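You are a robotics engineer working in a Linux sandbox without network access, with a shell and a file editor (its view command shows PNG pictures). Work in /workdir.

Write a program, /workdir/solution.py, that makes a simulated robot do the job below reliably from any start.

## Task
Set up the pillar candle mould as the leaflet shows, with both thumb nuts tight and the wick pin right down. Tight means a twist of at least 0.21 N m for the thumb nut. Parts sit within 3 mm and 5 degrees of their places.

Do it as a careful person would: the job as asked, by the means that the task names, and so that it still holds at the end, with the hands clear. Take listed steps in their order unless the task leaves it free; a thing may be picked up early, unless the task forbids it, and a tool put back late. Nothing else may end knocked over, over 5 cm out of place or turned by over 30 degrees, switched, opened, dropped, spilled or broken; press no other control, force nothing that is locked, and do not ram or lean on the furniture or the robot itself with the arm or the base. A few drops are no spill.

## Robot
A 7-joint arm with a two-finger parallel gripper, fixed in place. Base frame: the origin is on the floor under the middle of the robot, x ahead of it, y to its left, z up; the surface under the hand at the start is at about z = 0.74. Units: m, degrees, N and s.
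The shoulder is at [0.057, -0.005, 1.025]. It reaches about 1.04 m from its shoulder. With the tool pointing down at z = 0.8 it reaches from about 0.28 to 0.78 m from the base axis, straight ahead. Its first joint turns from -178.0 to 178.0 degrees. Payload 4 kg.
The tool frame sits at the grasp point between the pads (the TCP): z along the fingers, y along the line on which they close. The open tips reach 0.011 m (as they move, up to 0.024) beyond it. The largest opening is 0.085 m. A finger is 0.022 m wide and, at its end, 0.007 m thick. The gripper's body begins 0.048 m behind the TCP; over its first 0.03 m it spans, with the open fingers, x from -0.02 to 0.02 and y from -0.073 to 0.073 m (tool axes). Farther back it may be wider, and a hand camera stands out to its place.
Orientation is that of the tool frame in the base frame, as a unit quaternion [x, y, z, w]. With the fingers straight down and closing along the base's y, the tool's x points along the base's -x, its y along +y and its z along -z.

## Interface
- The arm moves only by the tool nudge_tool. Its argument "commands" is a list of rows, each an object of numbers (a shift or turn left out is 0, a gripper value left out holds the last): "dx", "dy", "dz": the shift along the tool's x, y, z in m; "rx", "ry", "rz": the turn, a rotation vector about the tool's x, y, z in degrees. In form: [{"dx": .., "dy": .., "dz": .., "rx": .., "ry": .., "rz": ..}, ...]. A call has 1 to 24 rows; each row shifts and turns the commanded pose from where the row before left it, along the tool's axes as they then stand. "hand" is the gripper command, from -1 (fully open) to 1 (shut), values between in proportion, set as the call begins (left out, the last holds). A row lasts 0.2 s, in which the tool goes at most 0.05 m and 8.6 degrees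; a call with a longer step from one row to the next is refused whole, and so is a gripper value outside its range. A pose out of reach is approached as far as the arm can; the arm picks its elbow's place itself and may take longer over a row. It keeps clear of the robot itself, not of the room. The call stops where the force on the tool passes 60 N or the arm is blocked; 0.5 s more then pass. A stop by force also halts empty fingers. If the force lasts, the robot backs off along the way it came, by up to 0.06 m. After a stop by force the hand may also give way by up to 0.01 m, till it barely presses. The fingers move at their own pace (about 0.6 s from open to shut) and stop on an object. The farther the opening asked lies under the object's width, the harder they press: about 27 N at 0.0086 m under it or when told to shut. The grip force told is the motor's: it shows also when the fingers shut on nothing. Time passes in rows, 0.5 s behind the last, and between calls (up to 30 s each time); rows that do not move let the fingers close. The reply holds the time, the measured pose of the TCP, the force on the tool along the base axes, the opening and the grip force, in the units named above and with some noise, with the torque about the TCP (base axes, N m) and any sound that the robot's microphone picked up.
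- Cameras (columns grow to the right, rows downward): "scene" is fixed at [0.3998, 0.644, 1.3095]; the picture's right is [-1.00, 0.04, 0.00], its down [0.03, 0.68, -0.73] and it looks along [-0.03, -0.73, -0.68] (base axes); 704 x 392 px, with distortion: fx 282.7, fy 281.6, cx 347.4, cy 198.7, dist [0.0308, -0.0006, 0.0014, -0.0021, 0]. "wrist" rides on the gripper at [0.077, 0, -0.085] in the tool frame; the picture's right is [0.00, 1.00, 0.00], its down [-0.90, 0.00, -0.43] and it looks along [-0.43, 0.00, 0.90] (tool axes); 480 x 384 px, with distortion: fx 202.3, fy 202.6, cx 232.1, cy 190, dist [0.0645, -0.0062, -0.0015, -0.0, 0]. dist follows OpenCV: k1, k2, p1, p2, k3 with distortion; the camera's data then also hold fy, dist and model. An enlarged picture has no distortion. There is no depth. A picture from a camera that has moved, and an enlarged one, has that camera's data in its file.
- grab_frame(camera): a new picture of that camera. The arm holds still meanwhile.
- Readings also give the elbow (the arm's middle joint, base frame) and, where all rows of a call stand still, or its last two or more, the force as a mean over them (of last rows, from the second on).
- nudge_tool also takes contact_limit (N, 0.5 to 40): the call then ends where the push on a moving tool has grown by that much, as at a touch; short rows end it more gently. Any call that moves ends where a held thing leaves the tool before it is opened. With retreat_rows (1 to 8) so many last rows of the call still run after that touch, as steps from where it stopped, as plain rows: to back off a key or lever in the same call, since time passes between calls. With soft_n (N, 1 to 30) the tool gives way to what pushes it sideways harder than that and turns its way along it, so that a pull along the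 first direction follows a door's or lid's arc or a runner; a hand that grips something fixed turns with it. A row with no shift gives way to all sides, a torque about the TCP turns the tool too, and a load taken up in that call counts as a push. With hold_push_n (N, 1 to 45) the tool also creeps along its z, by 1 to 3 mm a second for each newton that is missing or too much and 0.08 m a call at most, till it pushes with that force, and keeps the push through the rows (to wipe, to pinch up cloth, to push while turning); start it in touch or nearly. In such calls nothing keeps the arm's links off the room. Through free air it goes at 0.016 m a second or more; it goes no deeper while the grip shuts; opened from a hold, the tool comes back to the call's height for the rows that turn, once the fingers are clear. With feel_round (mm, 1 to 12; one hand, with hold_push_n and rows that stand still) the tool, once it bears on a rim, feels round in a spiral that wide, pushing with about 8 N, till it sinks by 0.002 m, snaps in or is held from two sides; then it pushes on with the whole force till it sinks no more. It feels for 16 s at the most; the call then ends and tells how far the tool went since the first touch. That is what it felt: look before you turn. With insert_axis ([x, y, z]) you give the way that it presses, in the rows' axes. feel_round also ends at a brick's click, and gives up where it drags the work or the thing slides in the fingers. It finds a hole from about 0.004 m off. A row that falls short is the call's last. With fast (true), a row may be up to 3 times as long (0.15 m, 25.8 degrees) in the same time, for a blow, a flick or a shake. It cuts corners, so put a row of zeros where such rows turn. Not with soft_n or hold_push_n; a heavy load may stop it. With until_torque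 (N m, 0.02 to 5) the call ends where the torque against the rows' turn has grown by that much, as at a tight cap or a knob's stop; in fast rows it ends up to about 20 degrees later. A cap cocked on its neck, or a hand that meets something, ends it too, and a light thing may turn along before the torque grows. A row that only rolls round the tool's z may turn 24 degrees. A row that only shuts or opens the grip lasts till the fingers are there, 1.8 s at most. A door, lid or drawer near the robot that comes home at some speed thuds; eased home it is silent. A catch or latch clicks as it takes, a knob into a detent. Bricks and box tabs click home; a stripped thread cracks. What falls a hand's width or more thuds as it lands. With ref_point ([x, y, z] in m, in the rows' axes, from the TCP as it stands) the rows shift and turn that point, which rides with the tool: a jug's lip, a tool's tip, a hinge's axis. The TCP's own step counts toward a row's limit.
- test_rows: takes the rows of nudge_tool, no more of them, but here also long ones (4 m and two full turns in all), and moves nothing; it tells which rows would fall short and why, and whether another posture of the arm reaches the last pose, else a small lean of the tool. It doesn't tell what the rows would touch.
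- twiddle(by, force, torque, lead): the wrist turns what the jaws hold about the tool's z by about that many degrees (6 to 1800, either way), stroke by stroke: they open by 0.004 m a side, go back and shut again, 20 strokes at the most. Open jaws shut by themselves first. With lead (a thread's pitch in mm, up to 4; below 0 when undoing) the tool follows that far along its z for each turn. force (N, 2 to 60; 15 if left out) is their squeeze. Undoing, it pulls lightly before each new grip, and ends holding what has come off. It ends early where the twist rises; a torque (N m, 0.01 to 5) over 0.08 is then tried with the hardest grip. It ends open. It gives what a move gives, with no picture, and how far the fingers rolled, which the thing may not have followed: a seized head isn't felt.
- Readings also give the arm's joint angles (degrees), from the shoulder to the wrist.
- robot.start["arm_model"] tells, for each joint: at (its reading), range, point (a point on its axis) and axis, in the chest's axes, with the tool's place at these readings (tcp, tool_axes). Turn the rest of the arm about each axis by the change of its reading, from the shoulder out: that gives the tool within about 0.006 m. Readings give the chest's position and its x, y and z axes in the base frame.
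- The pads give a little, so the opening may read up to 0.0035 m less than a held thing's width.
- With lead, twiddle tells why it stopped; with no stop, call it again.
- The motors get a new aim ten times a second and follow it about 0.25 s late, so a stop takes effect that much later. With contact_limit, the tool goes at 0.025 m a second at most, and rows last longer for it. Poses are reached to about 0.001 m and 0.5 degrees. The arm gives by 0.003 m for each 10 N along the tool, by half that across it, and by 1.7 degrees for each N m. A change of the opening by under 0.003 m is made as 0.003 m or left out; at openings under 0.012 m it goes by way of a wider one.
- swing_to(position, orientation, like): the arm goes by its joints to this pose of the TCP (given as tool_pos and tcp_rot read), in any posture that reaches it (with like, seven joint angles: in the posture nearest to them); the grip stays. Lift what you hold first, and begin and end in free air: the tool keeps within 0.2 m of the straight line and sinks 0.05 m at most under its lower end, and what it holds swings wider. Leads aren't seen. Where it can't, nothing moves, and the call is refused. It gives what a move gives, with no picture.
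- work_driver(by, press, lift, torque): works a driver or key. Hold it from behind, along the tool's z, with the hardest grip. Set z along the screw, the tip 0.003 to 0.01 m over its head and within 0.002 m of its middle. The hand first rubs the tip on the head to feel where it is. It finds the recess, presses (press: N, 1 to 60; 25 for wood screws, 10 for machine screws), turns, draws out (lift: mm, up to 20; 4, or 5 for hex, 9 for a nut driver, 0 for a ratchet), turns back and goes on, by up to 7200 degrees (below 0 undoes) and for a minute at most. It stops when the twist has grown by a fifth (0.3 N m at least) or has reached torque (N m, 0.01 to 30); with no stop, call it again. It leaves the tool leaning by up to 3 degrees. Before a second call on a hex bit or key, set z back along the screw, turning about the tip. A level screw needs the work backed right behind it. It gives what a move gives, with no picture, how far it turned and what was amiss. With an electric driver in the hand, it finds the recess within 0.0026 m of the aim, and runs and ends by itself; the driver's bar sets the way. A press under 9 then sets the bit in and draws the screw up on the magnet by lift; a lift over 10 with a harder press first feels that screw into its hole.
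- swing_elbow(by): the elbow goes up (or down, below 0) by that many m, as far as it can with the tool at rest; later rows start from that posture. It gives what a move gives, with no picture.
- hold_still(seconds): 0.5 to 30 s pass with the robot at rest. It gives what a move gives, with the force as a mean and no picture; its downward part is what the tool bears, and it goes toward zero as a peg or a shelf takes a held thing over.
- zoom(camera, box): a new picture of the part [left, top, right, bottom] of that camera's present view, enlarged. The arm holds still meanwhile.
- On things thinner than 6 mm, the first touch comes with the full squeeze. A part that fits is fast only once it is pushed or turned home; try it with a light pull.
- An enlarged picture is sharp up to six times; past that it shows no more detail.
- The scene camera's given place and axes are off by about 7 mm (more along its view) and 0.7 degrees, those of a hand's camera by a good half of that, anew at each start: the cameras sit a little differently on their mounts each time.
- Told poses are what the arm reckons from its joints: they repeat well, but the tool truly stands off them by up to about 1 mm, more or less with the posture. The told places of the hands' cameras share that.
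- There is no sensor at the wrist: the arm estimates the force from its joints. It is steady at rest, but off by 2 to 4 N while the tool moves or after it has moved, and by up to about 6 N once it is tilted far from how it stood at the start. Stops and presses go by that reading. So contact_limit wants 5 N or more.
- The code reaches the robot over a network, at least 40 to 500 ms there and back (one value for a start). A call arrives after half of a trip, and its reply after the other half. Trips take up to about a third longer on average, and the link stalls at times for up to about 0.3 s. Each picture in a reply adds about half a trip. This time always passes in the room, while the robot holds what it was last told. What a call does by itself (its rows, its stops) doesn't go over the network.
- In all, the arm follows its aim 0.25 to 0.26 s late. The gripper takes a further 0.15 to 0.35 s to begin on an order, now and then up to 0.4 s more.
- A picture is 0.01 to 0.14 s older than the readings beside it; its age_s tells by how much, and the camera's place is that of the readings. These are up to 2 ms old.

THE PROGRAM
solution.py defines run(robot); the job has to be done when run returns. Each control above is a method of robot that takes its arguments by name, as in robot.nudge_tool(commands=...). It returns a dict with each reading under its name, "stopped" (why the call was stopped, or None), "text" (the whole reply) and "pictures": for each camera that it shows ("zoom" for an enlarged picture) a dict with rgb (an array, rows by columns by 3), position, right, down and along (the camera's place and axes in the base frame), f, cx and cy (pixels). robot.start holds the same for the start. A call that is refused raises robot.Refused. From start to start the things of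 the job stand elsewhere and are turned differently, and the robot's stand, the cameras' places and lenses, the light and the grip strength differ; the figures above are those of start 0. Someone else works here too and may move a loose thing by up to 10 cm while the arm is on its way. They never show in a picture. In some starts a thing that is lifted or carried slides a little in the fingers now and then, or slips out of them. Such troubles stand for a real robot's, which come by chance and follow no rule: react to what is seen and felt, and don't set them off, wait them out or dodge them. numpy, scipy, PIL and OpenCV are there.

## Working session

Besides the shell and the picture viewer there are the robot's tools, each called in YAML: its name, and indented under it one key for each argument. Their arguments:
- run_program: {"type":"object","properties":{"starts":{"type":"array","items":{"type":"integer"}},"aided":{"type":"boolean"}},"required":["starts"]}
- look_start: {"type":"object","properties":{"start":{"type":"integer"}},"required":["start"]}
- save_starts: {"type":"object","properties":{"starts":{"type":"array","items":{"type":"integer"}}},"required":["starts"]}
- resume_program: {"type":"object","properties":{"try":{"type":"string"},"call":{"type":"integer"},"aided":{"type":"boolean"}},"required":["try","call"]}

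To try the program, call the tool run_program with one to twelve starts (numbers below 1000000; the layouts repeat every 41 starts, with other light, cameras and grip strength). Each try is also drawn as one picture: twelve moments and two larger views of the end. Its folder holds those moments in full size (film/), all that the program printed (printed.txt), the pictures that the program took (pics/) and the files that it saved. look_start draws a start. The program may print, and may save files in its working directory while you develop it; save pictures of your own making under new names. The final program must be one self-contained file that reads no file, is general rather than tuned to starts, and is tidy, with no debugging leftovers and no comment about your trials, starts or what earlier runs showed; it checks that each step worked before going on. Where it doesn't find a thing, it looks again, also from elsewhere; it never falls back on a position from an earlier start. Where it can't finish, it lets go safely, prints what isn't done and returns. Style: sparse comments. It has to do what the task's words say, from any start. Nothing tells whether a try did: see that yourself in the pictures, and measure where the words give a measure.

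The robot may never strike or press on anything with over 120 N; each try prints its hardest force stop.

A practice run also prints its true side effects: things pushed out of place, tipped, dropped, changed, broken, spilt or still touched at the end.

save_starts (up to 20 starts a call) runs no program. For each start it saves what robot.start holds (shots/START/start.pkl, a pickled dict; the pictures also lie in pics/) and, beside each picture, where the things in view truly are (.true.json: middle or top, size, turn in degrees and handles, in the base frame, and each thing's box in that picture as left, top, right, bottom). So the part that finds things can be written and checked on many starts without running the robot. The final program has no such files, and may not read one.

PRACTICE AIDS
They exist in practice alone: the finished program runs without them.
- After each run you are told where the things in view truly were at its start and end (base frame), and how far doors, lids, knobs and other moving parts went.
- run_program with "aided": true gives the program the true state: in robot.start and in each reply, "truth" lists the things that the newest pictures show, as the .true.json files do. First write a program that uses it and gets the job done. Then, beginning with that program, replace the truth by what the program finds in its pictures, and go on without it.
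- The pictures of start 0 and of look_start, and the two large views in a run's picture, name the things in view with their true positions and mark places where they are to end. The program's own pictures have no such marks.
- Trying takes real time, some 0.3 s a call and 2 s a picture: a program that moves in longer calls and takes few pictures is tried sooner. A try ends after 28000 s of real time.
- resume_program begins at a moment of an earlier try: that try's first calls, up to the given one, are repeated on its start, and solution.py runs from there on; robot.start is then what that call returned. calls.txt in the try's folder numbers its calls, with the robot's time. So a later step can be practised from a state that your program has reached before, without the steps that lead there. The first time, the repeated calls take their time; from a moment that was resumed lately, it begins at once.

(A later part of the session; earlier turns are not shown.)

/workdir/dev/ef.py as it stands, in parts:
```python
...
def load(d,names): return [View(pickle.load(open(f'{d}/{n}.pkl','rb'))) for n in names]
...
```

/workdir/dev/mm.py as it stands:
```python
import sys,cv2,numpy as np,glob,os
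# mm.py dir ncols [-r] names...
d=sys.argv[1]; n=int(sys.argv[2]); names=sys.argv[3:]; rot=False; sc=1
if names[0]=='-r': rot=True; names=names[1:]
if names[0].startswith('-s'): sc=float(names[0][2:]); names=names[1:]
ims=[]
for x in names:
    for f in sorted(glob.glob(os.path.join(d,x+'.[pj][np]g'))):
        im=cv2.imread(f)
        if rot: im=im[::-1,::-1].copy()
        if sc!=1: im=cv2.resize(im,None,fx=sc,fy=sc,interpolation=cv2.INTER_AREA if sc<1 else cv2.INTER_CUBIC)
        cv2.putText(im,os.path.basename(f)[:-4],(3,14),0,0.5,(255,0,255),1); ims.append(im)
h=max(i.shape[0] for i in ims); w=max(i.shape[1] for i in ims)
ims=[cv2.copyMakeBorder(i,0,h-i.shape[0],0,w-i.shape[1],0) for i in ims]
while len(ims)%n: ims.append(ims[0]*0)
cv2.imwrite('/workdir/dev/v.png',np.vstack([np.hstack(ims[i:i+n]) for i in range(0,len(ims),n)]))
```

View /workdir/dev/v.png

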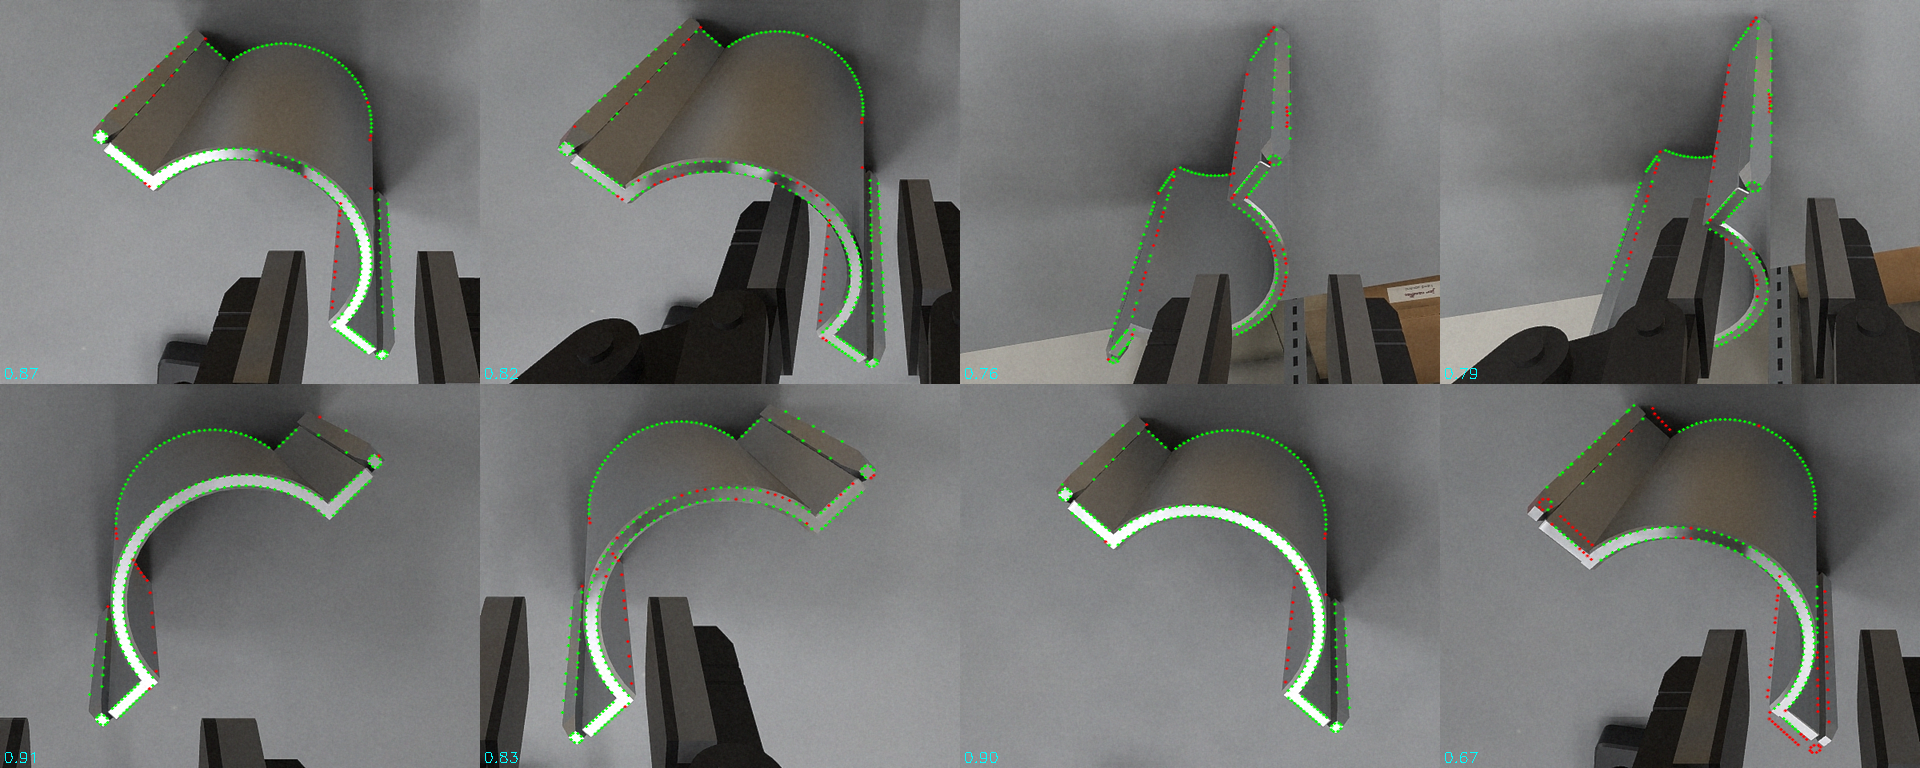

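```bash
cd /workdir && python3 - <<'E'
import pickle,glob,json
log=pickle.load(open('runs/013_start0/log.pkl','rb'))
seen={}
for n,k,r in log:
    t=r.get('truth'); 
    if not t: continue
    t=t['things'] if isinstance(t,dict) else t
    for x in t: seen[x['name']]=x
print(seen.get('leaflet'), list(seen))
for f in glob.glob('shots/*/pics/*.true.json'):
    for x in json.load(open(f))['things']:
        if 'leaf' in x['name']: print(f,x)
E
python3 dev/mm.py runs/010_start0/pics 4 -s0.8 00[5-9]_zoom 01[0-2]_zoom; ls runs/010_start0/pics | head -20
```

```text
{'name': 'leaflet', 'centre': [0.881, 0.148, 0.873], 'size': [0.42, 0.193, 0.265], 'yaw': -101.0, 'tilt': 0, 'foot_top_z': [0.74, 1.005]} ['mould foot', 'mould plug', 'mould half', 'mould clip', 'pouring collar', 'mould bridge', 'wick pin', 'thumb nut', 'leaflet', 'pin block']
shots/14/pics/000_wrist.true.json {'name': 'leaflet', 'centre': [0.803, 0.091, 0.873], 'size': [0.42, 0.193, 0.265], 'yaw': -97.0, 'tilt': 0, 'foot_top_z': [0.74, 1.005], 'box': [133, 222, 339, 388]}
shots/14/pics/000_scene.true.json {'name': 'leaflet', 'centre': [0.803, 0.091, 0.873], 'size': [0.42, 0.193, 0.265], 'yaw': -97.0, 'tilt': 0, 'foot_top_z': [0.74, 1.005], 'box': [23, 116, 239, 298]}
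000_scene.json
000_scene.png
000_wrist.json
000_wrist.png
003_zoom.json
003_zoom.png
004_zoom.json
004_zoom.png
007_zoom.json
007_zoom.png
008_zoom.json
008_zoom.png
010_zoom.json
010_zoom.png
011_zoom.json
011_zoom.png
013_zoom.json
013_zoom.png
014_zoom.json
014_zoom.png
```

```bash
cd /workdir && wc -l src/*.py && cat build.sh && cat src/10_geom.py src/20_parts.py
```

```text
  107 src/10_geom.py
  253 src/20_parts.py
  269 src/30_vision.py
  118 src/50_plan.py
   69 src/55_bench.py
  132 src/58_arm.py
  146 src/60_eyes.py
  341 src/70_job.py
 1435 total
#!/bin/bash
# build.sh final | build.sh [extra.py] | build.sh resume RUNDIR CALL [extra.py]
cd /workdir
if [ "$1" = final ]; then cat src/*.py | grep -v '#DEV' | sed 's/^     job.eyes.survey/    job.eyes.survey/' > solution.py
elif [ "$1" = resume ]; then (cat src/[1-3]*.py dev/hooks.py src/[4-9]*.py $4; echo; echo "STATE=($3,'$(base64 -w0 $2/state$(printf %03d $3).pkl)')"; cat dev/wrap.py) > solution.py
else cat src/[1-3]*.py dev/hooks.py src/[4-9]*.py $1 dev/wrap.py > solution.py; fi
python3 -m py_compile solution.py
"""Assembles the pillar candle mould: plug, halves, clips, collar, bridge, thumb nuts, wick pin.

Parts are found by fitting their edges to pictures of the wrist camera. Poses are 4x4 matrices in the base
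frame; lengths are in m and angles in degrees, except in the part drawings, which are in mm.
"""
import copy
import functools
import itertools

import cv2
import numpy as np
from scipy.ndimage import gaussian_filter1d
from scipy.spatial import cKDTree
from scipy.spatial.transform import Rotation

MM = 0.001
TABLE = 0.74
SHOULDER = np.array([0.06, 0.0, 1.025])
WRIST_TO_TCP = 0.309
FULL_OPENING = 0.085


def shift(x=0.0, y=0.0, z=0.0):
    T = np.eye(4)
    T[:3, 3] = x, y, z
    return T


def turn(axis, angle):
    T = np.eye(4)
    T[:3, :3] = Rotation.from_euler(axis, angle, degrees=True).as_matrix()
    return T


def twists(deltas):
    """Poses from rows of (shift, rotation vector in radians)."""
    deltas = np.atleast_2d(deltas)
    T = np.tile(np.eye(4), (len(deltas), 1, 1))
    T[:, :3, :3] = Rotation.from_rotvec(deltas[:, 3:]).as_matrix()
    T[:, :3, 3] = deltas[:, :3]
    return T


def inv(T):
    return np.linalg.inv(T)


def apply(T, points):
    return points @ T[:3, :3].T + T[:3, 3]


def norm(v):
    return np.linalg.norm(v, axis=-1)


def wrap(angle):
    return (angle + 180) % 360 - 180


def heading(T):
    return np.degrees(np.arctan2(T[1, 0], T[0, 0]))


def lean(T):
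    return np.degrees(np.arccos(min(1.0, abs(T[2, 2]))))


def angle_between(A, B):
    return np.degrees(Rotation.from_matrix(A[:3, :3].T @ B[:3, :3]).magnitude())


def apart(A, B):
    return norm(A[:2, 3] - B[:2, 3])


def azimuth(point):
    return np.degrees(np.arctan2(point[1] - SHOULDER[1], point[0] - SHOULDER[0]))


def raised(T, by):
    return shift(z=by) @ T


def hand_down(point, yaw):
    """Tool pose with the fingers straight down and the camera's side towards yaw."""
    return shift(*point) @ turn('z', yaw) @ turn('x', 180)


def roll(tool):
    """How far the camera's side is turned from pointing away from the robot: about the last joint's angle."""
    upright = Rotation.align_vectors([[0, 0, -1]], [tool[:3, 2]])[0].apply(tool[:3, 0])
    return wrap(np.degrees(np.arctan2(upright[1], upright[0])) - azimuth(wrist(tool)))


def wrist(tool):
    return tool[:3, 3] - WRIST_TO_TCP * tool[:3, 2]


def stretch(tool):
    return norm(wrist(tool) - SHOULDER)


def tip_reach(opening):
    """How far the fingertips stand beyond the TCP at an opening."""
    return np.sqrt(0.05715 ** 2 - (opening / 2 - 0.005) ** 2) - 0.0321


class Shape:
    """A drawing of a part: edges to look for, and solids that hide things or are in the way."""

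    def __init__(self, name, spacing=1.5, colour=None, levels=(), period=360):
        self.name, self.spacing, self.colour, self.period = name, spacing, colour, period
        self.levels = [z * MM for z in levels]
        self.points, self.tangents, self.face = (np.zeros((0, 3)) for _ in range(3))
        self.barrels, self.boxes, self.tubes = [], [], []

    def add(self, points, tangents):
        self.points = np.vstack([self.points, points * MM])
        self.tangents = np.vstack([self.tangents, tangents])

    def spread(self, length):
        count = max(2, int(round(length / self.spacing)))
        return (np.arange(count) + 0.5) / count

    def line(self, a, b):
        a, b = np.array(a, float), np.array(b, float)
        parts = self.spread(norm(b - a))
        self.add(a + np.outer(parts, b - a), np.tile((b - a) / norm(b - a), (len(parts), 1)))

    def arc(self, radius, z, x=0, span=(0, 360)):
        first, last = np.radians(span)
        a = first + (last - first) * self.spread(max(radius, 5) * (last - first))
        self.add(np.c_[x + radius * np.cos(a), radius * np.sin(a), z + 0 * a], np.c_[-np.sin(a), np.cos(a), 0 * a])

    def barrel(self, radius, low, high, x=0):
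        """An upright cylinder whose outline is an edge."""
        self.barrels.append((radius * MM, (low + (high - low) * self.spread(high - low)) * MM, x * MM))

    def box(self, xs, ys, zs):
        limits = np.array([xs, ys, zs]) * MM
        self.boxes.append((limits.mean(1), abs(limits[:, 1] - limits[:, 0]) / 2))

    def tube(self, inner, outer, low, high, x=0, half=False):
        self.tubes.append((inner * MM, outer * MM, low * MM, high * MM, x * MM, half))

    def paint(self, points):
        self.face = np.vstack([self.face, np.array(points) * MM])

    def paint_ring(self, radius, z, span=(0, 360)):
        self.paint([(radius * np.cos(a), radius * np.sin(a), z) for a in np.radians(np.linspace(*span, 17)[1:])])

    def edges(self, eye):
        points, tangents = [self.points], [self.tangents]
        for radius, heights, x in self.barrels:
            away = np.hypot(eye[0] - x, eye[1])
            for side in (-1, 1) if away > 1.5 * radius else ():
                a = np.arctan2(eye[1], eye[0] - x) + side * np.arccos(radius / away)
                points.append(np.c_[0 * heights + x + radius * np.cos(a), 0 * heights + radius * np.sin(a), heights])
                tangents.append(np.tile([0.0, 0, 1], (len(heights), 1)))
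        return np.vstack(points), np.vstack(tangents)

    def distance(self, P):
        """Signed distance from the solids."""
        def outside(*excess):
            return np.sqrt(sum(np.maximum(e, 0) ** 2 for e in excess)) + np.minimum(np.maximum.reduce(excess), 0)
        x, y, z = P[..., 0], P[..., 1], P[..., 2]
        nearest = np.full(x.shape, np.inf)
        for middle, half in self.boxes:
            nearest = np.minimum(nearest, outside(*(abs(c - m) - h for c, m, h in zip((x, y, z), middle, half))))
        for inner, outer, low, high, x0, half in self.tubes:
            r = np.hypot(x - x0, y)
            excess = [np.maximum(r - outer, inner - r if inner else -1), np.maximum(z - high, low - z)]
            nearest = np.minimum(nearest, outside(*excess, *([x0 - x] if half else [])))
        return nearest

    def skin(self):
        """Points spread over the solids' surfaces, for clearance checks."""
        if not hasattr(self, 'cloud'):
            def steps(low, high):
                return np.linspace(low, high, int((high - low) / 0.006) + 2)
            cloud = []
            for middle, half in self.boxes:
                grid = np.array(list(itertools.product(*(steps(-h, h) for h in half))))
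                cloud += list(middle + grid[(abs(grid) > half - 1e-6).any(1)])
            for inner, outer, low, high, x0, half in self.tubes:
                angles = steps(-np.pi * outer, np.pi * outer) / outer / (2 if half else 1)
                rings = [(outer, z) for z in steps(low, high)] + [(inner, low), (inner, high)]
                cloud += [(x0 + r * np.cos(a), r * np.sin(a), z) for r, z in rings for a in angles]
            self.cloud = np.array(cloud)
        return self.cloud


def draw_foot():
    s = Shape('foot', 2.0, colour=(-0.13, -0.02, 0.15), levels=(15.4, 26), period=180)
    for k in (-1, 1):
        s.line((k * 79.8, -45, 15.4), (k * 79.8, 45, 15.4))
        s.line((-70, k * 54.9, 15.4), (70, k * 54.9, 15.4))
        for radius in (30.1, 32.5):
            s.arc(radius, 26, span=(k * 90 + 11, k * 90 + 169))
        s.arc(3, 140, x=k * 60)
        s.barrel(3.95, 70, 136, x=k * 60)
        s.tube(0, 4, 16, 139, x=k * 60)
    s.box((-79.5, 79.5), (-54.5, 54.5), (0, 15.4))
    s.tube(29.5, 32.5, 16, 25.8)
    s.paint([(x, y, 15.4) for x in (-65, -45, 45, 65) for y in (-40, -20, 20, 40)])
    return s


def draw_plug():
    s = Shape('plug', colour=(1.15, -0.1, 0.45), levels=(22,), period=0)
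    s.arc(7.5, 22)
    s.arc(22.5, 22)
    s.arc(23.9, 0.8)
    s.barrel(23.9, 3, 19)
    s.tube(0, 23.9, 0.8, 20.5)
    s.tube(0, 22.5, 0, 21.8)
    s.paint_ring(15, 22)
    return s


def draw_half():
    """The origin is on the mould's axis; the wall bulges towards x."""
    s = Shape('half', colour=(0, 0, 0.25), levels=(79.8,))
    s.arc(27.5, 79.8, span=(-82, 82))
    s.arc(25.2, 79.8, span=(-88, 88))
    s.arc(27.5, 0, span=(-82, 82))
    s.arc(25.2, 0, span=(-88, 88))
    for k in (-1, 1):
        s.line((0.15, k * 26, 79.8), (0.15, k * 37, 79.8))
        s.line((2.7, k * 28, 79.8), (2.7, k * 37, 79.8))
        s.line((0.15, k * 25.2, 3), (0.15, k * 25.2, 77))
        s.line((0.15, k * 42, 3), (0.15, k * 42, 72))
        s.line((4.5, k * 42, 3), (4.5, k * 42, 72))
        s.line((0.15, k * 26, 0), (0.15, k * 41, 0))
        s.box((0.15, 2.7), (k * 26, k * 41), (0, 79.8))
        s.box((0.15, 4.5), (k * 38, k * 42), (0, 75))
    s.tube(25.2, 27.5, 0, 79.8, half=True)
    s.paint_ring(26.3, 79.8, span=(-80, 80))
    return s


def draw_clip():
    """The slot opens towards -y."""
    s = Shape('clip', 1.0, colour=(0.7, -0.7, 0.4), levels=(59.7,))
    for z in (0.3, 59.7):
        s.line((-8.4, 6.2, z), (8.4, 6.2, z))
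        s.line((-5.3, 2.7, z), (5.3, 2.7, z))
        for k in (-1, 1):
            s.line((k * 8.9, -5.7, z), (k * 8.9, 5.7, z))
            s.line((k * 8.4, -6.2, z), (k * 4.2, -6.2, z))
            s.line((k * 5.75, 2.3, z), (k * 5.75, -2.5, z))
            s.line((k * 3.75, -5.8, z), (k * 3.75, -3.2, z))
    s.spacing = 2.5
    s.box((-8.9, 8.9), (2.7, 6.2), (0.3, 59.7))
    for k in (-1, 1):
        for x, y in ((8.8, 6.1), (8.8, -6.1), (3.8, -6.1)):
            s.line((k * x, y, 2), (k * x, y, 58))
        s.box((k * 5.75, k * 8.9), (-6.2, 6.2), (0.3, 59.7))
        s.box((k * 3.75, k * 8.9), (-6.2, -2.9), (0.3, 59.7))
        s.paint([(k * 7.3, y, 59.7) for y in (-4, -1, 2, 4.5)] + [(k * x, 4.5, 59.7) for x in (1.5, 4.5)])
    return s


def draw_collar():
    s = Shape('collar', colour=(0.2, -1.2, 0.55), levels=(21,), period=0)
    s.arc(28.5, 21)
    s.arc(24.9, 21)
    s.arc(28.5, 6)
    s.barrel(28.5, 7, 20)
    s.tube(24.9, 28.5, 6, 21)
    s.tube(21.5, 24.5, 0, 7)
    s.paint_ring(26.7, 21)
    return s


def draw_bridge():
    s = Shape('bridge', colour=(0, 0.02, 0.2), levels=(11.5, 22), period=180)
    s.arc(8, 21.8)
    s.arc(4.5, 21.8)
    for k in (-1, 1):
        s.arc(5.6, 11.7, x=k * 60)
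        for z in (0.5, 11.5):
            s.line((k * 74.8, -7, z), (k * 74.8, 7, z))
            s.line((-70, k * 11, z), (70, k * 11, z))
        s.paint([(k * x, y, 11.5) for x in (18, 28, 38, 48) for y in (-5, 5)])
    s.box((-74.5, 74.5), (-11, 11), (0.5, 11.5))
    s.tube(0, 8, 11, 21.8)
    return s


def draw_nut():
    s = Shape('nut', 1.0, colour=(0.22, -0.95, 0.75), levels=(17,), period=0)
    s.arc(14.5, 17)
    s.arc(4.3, 17)
    s.tube(4.3, 14.5, 5, 17)
    s.tube(4.3, 9, 0, 5)
    s.paint_ring(9.5, 17)
    return s


def draw_pin():
    """The origin is at the tip."""
    s = Shape('pin', 1.0, colour=(0.38, -0.3, 0.25), levels=(126.3, 128.5), period=0)
    s.arc(7, 128.5)
    s.arc(9, 126.3)
    s.arc(9, 110.3)
    s.barrel(9, 112, 125)
    s.spacing = 2.0
    s.barrel(1.95, 3, 106)
    s.tube(0, 9, 110.3, 126.3)
    s.tube(0, 7, 108.5, 128.3)
    s.tube(0, 2, 0, 108.5)
    s.paint_ring(4, 128.5)
    return s


def draw_block():
    s = Shape('block', 2.0, colour=(0.24, -0.35, 0.22), levels=(39.5,), period=90)
    for k in (-1, 1):
        s.line((k * 29.8, -25, 39.5), (k * 29.8, 25, 39.5))
        s.line((-25, k * 29.8, 39.5), (25, k * 29.8, 39.5))
    s.arc(3, 39.5)
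    s.box((-29.5, 29.5), (-29.5, 29.5), (0, 39.5))
    s.paint_ring(18, 39.5)
    return s


def draw_hand(opening):
    return gripper_shape(round(opening, 3))


@functools.lru_cache(maxsize=None)
def gripper_shape(opening):
    """The gripper, in the tool's axes."""
    s = Shape('hand')
    gap, tip = opening / 2 / MM, tip_reach(opening) / MM
    for k in (-1, 1):
        s.box((-11, 11), (k * gap, k * (gap + 8)), (tip - 20, tip))
        s.box((-11, 11), (k * gap, k * (gap + 13)), (tip - 38, tip - 20))
        s.box((-14, 14), (k * gap, k * (gap + 27)), (tip - 55, tip - 38))
        s.box((-19.5, 19.5), (k * min(gap + 3, 12), k * (gap + 27)), (-48, tip - 47))
    s.box((-20, 20), (-73, 73), (-78, -48))
    s.tube(0, 40, -125, -72)
    s.tube(0, 48, -320, -125)
    return s


def draw_fittings():
    s = Shape('fittings')
    s.box((60, 105), (-17, 17), (-125, -76))
    s.box((35, 90), (-10, 10), (-130, -103))
    s.box((35, 92), (-47, 47), (-165, -126))
    s.box((-64, -35), (-22, 22), (-138, -88))
    return s


FOOT, PLUG, HALF, CLIP, COLLAR = draw_foot(), draw_plug(), draw_half(), draw_clip(), draw_collar()
BRIDGE, NUT, PIN, BLOCK, FITTINGS = draw_bridge(), draw_nut(), draw_pin(), draw_block(), draw_fittings()
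```

```bash
cd /workdir && cat src/30_vision.py
```

```text
class View:
    """A picture with its camera; mount corrects the camera's told place (shift and turn in its own axes)."""

    def __init__(self, picture, tool, opening, mount):
        self.image = picture['rgb'].astype(np.float32)
        self.size = np.array(self.image.shape[1::-1])
        self.focal, self.centre = picture['f'], np.array([picture['cx'], picture['cy']])
        u, _, vt = np.linalg.svd(np.array([picture['right'], picture['down'], picture['along']]).T)
        self.told = shift(*picture['position'])
        self.told[:3, :3] = u @ vt
        self.tool, self.hand = tool, draw_hand(opening)
        self.fields = {}
        self.mount(mount)

    def mount(self, correction):
        camera = self.told @ twists(correction)[0]
        self.eye, self.axes = camera[:3, 3], camera[:3, :3]

    def project(self, P):
        d = (P - self.eye) @ self.axes
        return self.focal * d[..., :2] / np.maximum(d[..., 2:], 1e-3) + self.centre

    def shows(self, pixels, border=3):
        return ((pixels > border) & (pixels < self.size - 1 - border)).all(-1)

    def pixel_size(self, point):
        return max((point - self.eye) @ self.axes[:, 2], 0.02) / self.focal

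    def field(self, scale):
        """Edge directions as doubled-angle vectors of length up to 1, in the picture shrunk by scale."""
        if scale not in self.fields:
            image = cv2.resize(self.image, None, fx=1 / scale, fy=1 / scale, interpolation=cv2.INTER_AREA)
            self.fields[scale] = edge_field(image)
        return self.fields[scale]

    def chroma(self):
        """Logarithms of red and blue over green, with the colour cast taken off."""
        logs = np.log(cv2.GaussianBlur(self.image, (0, 0), 0.8) + 6)
        chroma = logs[..., [0, 2]] - logs[..., 1:2]
        grey = chroma[(norm(chroma) < 0.12) & (logs[..., 1] > 4.2)]
        return chroma - (np.median(grey, 0) if len(grey) > 2000 else 0)


def sample(image, pixels):
    flat = pixels.reshape(-1, pixels.shape[-2], 2).astype(np.float32)
    values = cv2.remap(image, flat, None, cv2.INTER_LINEAR, borderMode=cv2.BORDER_CONSTANT)
    return values.reshape(pixels.shape[:-1] + image.shape[2:])


def edge_field(image):
    smooth = cv2.GaussianBlur(image, (0, 0), 0.7)
    gx, gy = (cv2.Sobel(smooth, cv2.CV_32F, *order) / 8 for order in ((1, 0), (0, 1)))
    power = (gx * gx + gy * gy).mean(-1)
    field = np.stack([(gx * gx - gy * gy).mean(-1), 2 * (gx * gy).mean(-1)], -1)
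    return cv2.GaussianBlur(field / (power + 12)[..., None], (0, 0), 0.7)


def doubled_normals(directions):
    x, y = directions[..., 0], directions[..., 1]
    return np.stack([y * y - x * x, -2 * x * y], -1) / (x * x + y * y + 1e-18)[..., None]


def likeness(chroma, shape):
    return np.exp(-(norm(chroma - np.float32(shape.colour[:2])) / shape.colour[2]) ** 4)


def visible_edges(shape, pose, view, others=()):
    """The edge points and tangents, in the part's axes, that nothing known hides; foreshortened edges are thinned."""
    eye = apply(inv(pose), view.eye)
    points, tangents = shape.edges(eye)
    rays = (eye - points) / norm(eye - points)[:, None]
    broadside = norm(np.cross(rays, tangents))
    keep = view.shows(view.project(apply(pose, points))) & (broadside > 0.2 + 0.65 * (np.arange(len(points)) * 0.618 % 1))
    depths = np.r_[1.2:12:1.2, 12:60:2, 60:300:3] * MM
    margins = 0.35 * np.gradient(depths)
    for solid, place, margin in [(shape, pose, -0.3 * MM), (view.hand, view.tool, MM)] + [(s, T, margins) for s, T in others]:
        along = points[keep, None] + rays[keep, None] * np.minimum(depths, norm(eye - points[keep])[:, None])[..., None]
        keep[keep] = (solid.distance(apply(inv(place) @ pose, along)) > margin).all(1)
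    return points[keep], tangents[keep]


def nearest_edges(view, points, tangents, reach):
    """For projected edge points: where the picture has an edge within reach pixels, its normal, and if it has."""
    pixels = view.project(points)
    along = view.project(points + 1e-4 * tangents) - pixels
    along /= norm(along)[:, None] + 1e-12
    normals = along[:, ::-1] * [-1, 1]
    offsets = np.arange(-reach - 3, reach + 3.1, 0.5)
    line = pixels[:, None] + normals[:, None] * offsets[:, None]
    profiles = [sample(view.image, line + side * along[:, None]) for side in (-1.5, 0, 1.5)]
    slope = 2 * norm(gaussian_filter1d(sum(profiles) / 3, 1.6, axis=1, order=1))
    sideways = gaussian_filter1d(norm(profiles[2] - profiles[0]) / 3, 1.6, axis=1)
    peak = (slope >= np.roll(slope, 1, 1)) & (slope > np.roll(slope, -1, 1)) & (slope > 3) & (slope > 1.8 * sideways)
    merit = np.sqrt(slope) * np.exp(-(offsets / reach) ** 2) * (peak & (abs(offsets) <= reach) & view.shows(line, 2))
    best, rows = np.clip(merit.argmax(1), 1, len(offsets) - 2), np.arange(len(points))
    a, b, c = (slope[rows, best + k] for k in (-1, 0, 1))
    found = offsets[best] + 0.5 * np.clip(0.5 * (a - c) / (a - 2 * b + c - 1e-9), -1, 1)
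    return pixels + normals * found[:, None], normals, merit.max(1) > 0


def descend(residuals, x, sigma, softness):
    """Robust Gauss-Newton steps; sigma is how far each unknown is expected to lie from zero."""
    free = np.flatnonzero(sigma)
    for _ in range(3):
        r = residuals(x)
        J = np.stack([(residuals(x + 1e-3 * sigma * (np.arange(len(x)) == i)) - r) / 1e-3 for i in free], 1)
        weights = 0.3 / (1 + (r / softness) ** 2)
        step = np.linalg.solve(J.T @ (J * weights[:, None]) + np.eye(len(free)), J.T @ (weights * r) + x[free] / sigma[free])
        x = x.copy()
        x[free] -= step * sigma[free]
    return x


class Fit:
    """Fits a part to views. span is how far it may lie from the guess: mm along and degrees about the axes of pivot."""

    def __init__(self, shape, guess, views, span, others=(), pivot=None):
        self.shape, self.guess, self.views, self.others = shape, guess, views, others
        self.pivot = guess if pivot is None else pivot
        self.span = np.r_[np.array(span[:3]) * MM, np.radians(span[3:])]
        self.quality, self.count, self.pose = 0.0, 0, guess
        edges = self.edges(guess)
        if sum(len(points) for _, points, _ in edges) >= 20:
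            scale, starts = self.search(edges)
            self.quality, self.count, self.pose = max((self.refine(x, scale) for x in starts), key=lambda r: r[0])

    def poses(self, deltas):
        return self.pivot @ twists(deltas) @ inv(self.pivot) @ self.guess

    def edges(self, pose):
        edges = [(view, *visible_edges(self.shape, pose, view, self.others)) for view in self.views]
        return [entry for entry in edges if len(entry[1])]

    def search(self, edges):
        local = apply(inv(self.pivot) @ self.guess, np.vstack([points for _, points, _ in edges]))
        levers = np.r_[1, 1, 1, [np.sqrt((np.delete(local, i, 1) ** 2).sum(1).mean()) for i in range(3)]]
        pixel = np.median([view.pixel_size(apply(self.guess, points.mean(0))) for view, points, _ in edges])
        for scale in (1, 1.5, 2, 3, 4, 6, 8, 12):
            counts = np.round(self.span * levers / (1.8 * pixel * scale)).astype(int)
            if np.prod(2 * counts + 1) <= 5000:
                break
        grid = np.array(list(itertools.product(*(np.linspace(-s, s, 2 * n + 1) if n else [0] for s, n in zip(self.span, counts)))))
        poses, scores = self.poses(grid), 0
        stride = 1 + len(local) // 250
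        for view, points, tangents in edges:
            both = np.stack([points[::stride], points[::stride] + 1e-4 * tangents[::stride]])
            pixels, ahead = view.project(both[:, None] @ poses[:, :3, :3].transpose(0, 2, 1) + poses[:, None, :3, 3])
            found = sample(view.field(scale), (pixels + 0.5) / scale - 0.5)
            scores = scores + (found * doubled_normals(ahead - pixels)).sum((1, 2))
        starts = []
        for _ in range(3):
            starts.append(grid[scores.argmax()])
            scores[norm((grid - starts[-1]) * levers) < 3.2 * pixel * scale] = -np.inf
            if not np.isfinite(scores).any():
                break
        return scale, starts

    def refine(self, x, scale):
        for index, reach in enumerate((2 * scale + 2, scale + 2, 3, 2.5)):
            pose = self.poses(x)[0]
            if index % 2 == 0:
                edges = self.edges(pose)
            if not edges:
                return 0.0, 0, self.guess
            seen = [nearest_edges(view, apply(pose, points), tangents @ pose[:3, :3].T, reach)
                    for view, points, tangents in edges]

            def residuals(delta):
                T = self.poses(delta)[0]
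                return np.concatenate([((view.project(apply(T, points)) - at) * normals).sum(1)[ok]
                                       for (view, points, _), (at, normals, ok) in zip(edges, seen)])
            x = descend(residuals, x, self.span / 2, max(0.6, reach / 4))
        count = sum(len(points) for _, points, _ in edges)
        return np.exp(-(residuals(x) / 1.5) ** 2).sum() / max(count, 20), count, self.poses(x)[0]


def calibrate(foot, views, mount):
    """Finds the camera's correction from views of the foot; returns it, the foot's pose and the share of edges met."""
    sigma = np.r_[[5 * MM] * 3, [0.008] * 3, 0.01, 0.01, 0, 0, 0, 0.05]
    x = np.r_[mount, np.zeros(6)]

    def place(values):
        for view in views:
            view.mount(values[:6])
        return foot @ twists(values[6:])[0]
    alone = [Fit(FOOT, place(x), [view], (10, 10, 0, 0, 0, 3)).pose for view in views]
    for reach in (2.5, 2.5, 4, 3, 2.5):
        poses = alone or [place(x)] * len(views)
        edges = [visible_edges(FOOT, T, view) for T, view in zip(poses, views)]
        seen = [nearest_edges(view, apply(T, points), tangents @ T[:3, :3].T, reach)
                for T, view, (points, tangents) in zip(poses, views, edges)]

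        def residuals(values):
            T = place(values)
            return np.concatenate([((view.project(apply(T, points)) - at) * normals).sum(1)[ok]
                                   for view, (points, _), (at, normals, ok) in zip(views, edges, seen)])
        for softness in (20, 4, 1) if alone else (0.7,):
            x = descend(residuals, x, sigma, softness)
        alone = None
    quality = np.exp(-(residuals(x) / 1.5) ** 2).sum() / sum(len(points) for points, _ in edges)
    return x[:6], place(x), quality


class Plan:
    """Views merged into plans of the table at the heights of the parts' tops."""

    STEP = 1.25 * MM

    def __init__(self, views, low, high):
        self.views, self.low, self.layers = views, np.array(low), {}
        xs, ys = (np.arange(a, b, self.STEP) for a, b in zip(low, high))
        self.grid = np.stack(np.meshgrid(xs, ys), -1)
        self.chromas = [view.chroma() for view in views]

    def layer(self, z):
        if z not in self.layers:
            points = np.dstack([self.grid, np.full(self.grid.shape[:2], TABLE + z)])
            field, count, chromas = np.zeros(self.grid.shape, np.float32), np.zeros(self.grid.shape[:2], np.float32), []
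            for view, chroma in zip(self.views, self.chromas):
                coarse = view.shows(view.project(points[::8, ::8]), -20)
                if not coarse.any():
                    continue
                window = tuple(slice(8 * max(i.min() - 1, 0), 8 * i.max() + 9) for i in np.nonzero(coarse))
                pixels = view.project(points[window])
                inside = cv2.erode(view.shows(pixels, 1).astype(np.float32), np.ones((7, 7)))
                field[window] += edge_field(sample(cv2.GaussianBlur(view.image, (0, 0), 0.6), pixels)) * inside[..., None]
                count[window] += inside
                chromas.append((window, inside, sample(chroma, pixels)))
            self.layers[z] = field / (count + 0.3)[..., None], count, chromas
        return self.layers[z]

    def stamp(self, points, values, radius):
        """A template with the values at the points."""
        image = np.zeros((2 * radius + 1, 2 * radius + 1) + values.shape[1:], np.float32)
        cells = np.round(points[:, :2] / self.STEP).astype(int) + radius
        np.add.at(image, (cells[:, 1], cells[:, 0]), values)
        return image

    def candidates(self, shape, number, height=0.0):
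        """The likeliest upright poses of a part, best first."""
        radius = int(norm(shape.points[:, :2]).max() / self.STEP) + 2
        level = abs(shape.tangents[:, 2]) < 0.1
        groups = [(z + height, level & (abs(shape.points[:, 2] - z) < 0.4 * MM)) for z in shape.levels]
        total = sum(chosen.sum() for _, chosen in groups)
        _, count, chromas = self.layer(groups[0][0])
        tint = np.zeros_like(count)
        for window, inside, chroma in chromas:
            tint[window] += likeness(chroma, shape) * inside
        tint /= np.maximum(count, 1)
        best, yaws = np.full(count.shape, -1.0, np.float32), np.zeros(count.shape, np.float32)
        for yaw in np.arange(0, max(shape.period, 1), min(20, 200 / radius)):
            R = turn('z', yaw)
            score = 0
            for z, chosen in groups:
                template = self.stamp(apply(R, shape.points[chosen]), doubled_normals(apply(R, shape.tangents[chosen])), radius)
                for channel in range(2):
                    score += cv2.filter2D(self.layer(z)[0][..., channel], -1, template[..., channel]) / total
            template = self.stamp(apply(R, shape.face), np.ones(len(shape.face)) / len(shape.face), radius)
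            score = score * (0.1 + cv2.filter2D(tint, -1, template))
            yaws[score > best] = yaw
            best = np.maximum(best, score)
        poses = []
        for _ in range(number):
            cell = np.unravel_index(best.argmax(), best.shape)
            poses.append((best[cell], shift(*self.grid[cell], TABLE + height) @ turn('z', yaws[cell])))
            best[norm(self.grid - self.grid[cell]) < 0.018] = -1
        return poses
```

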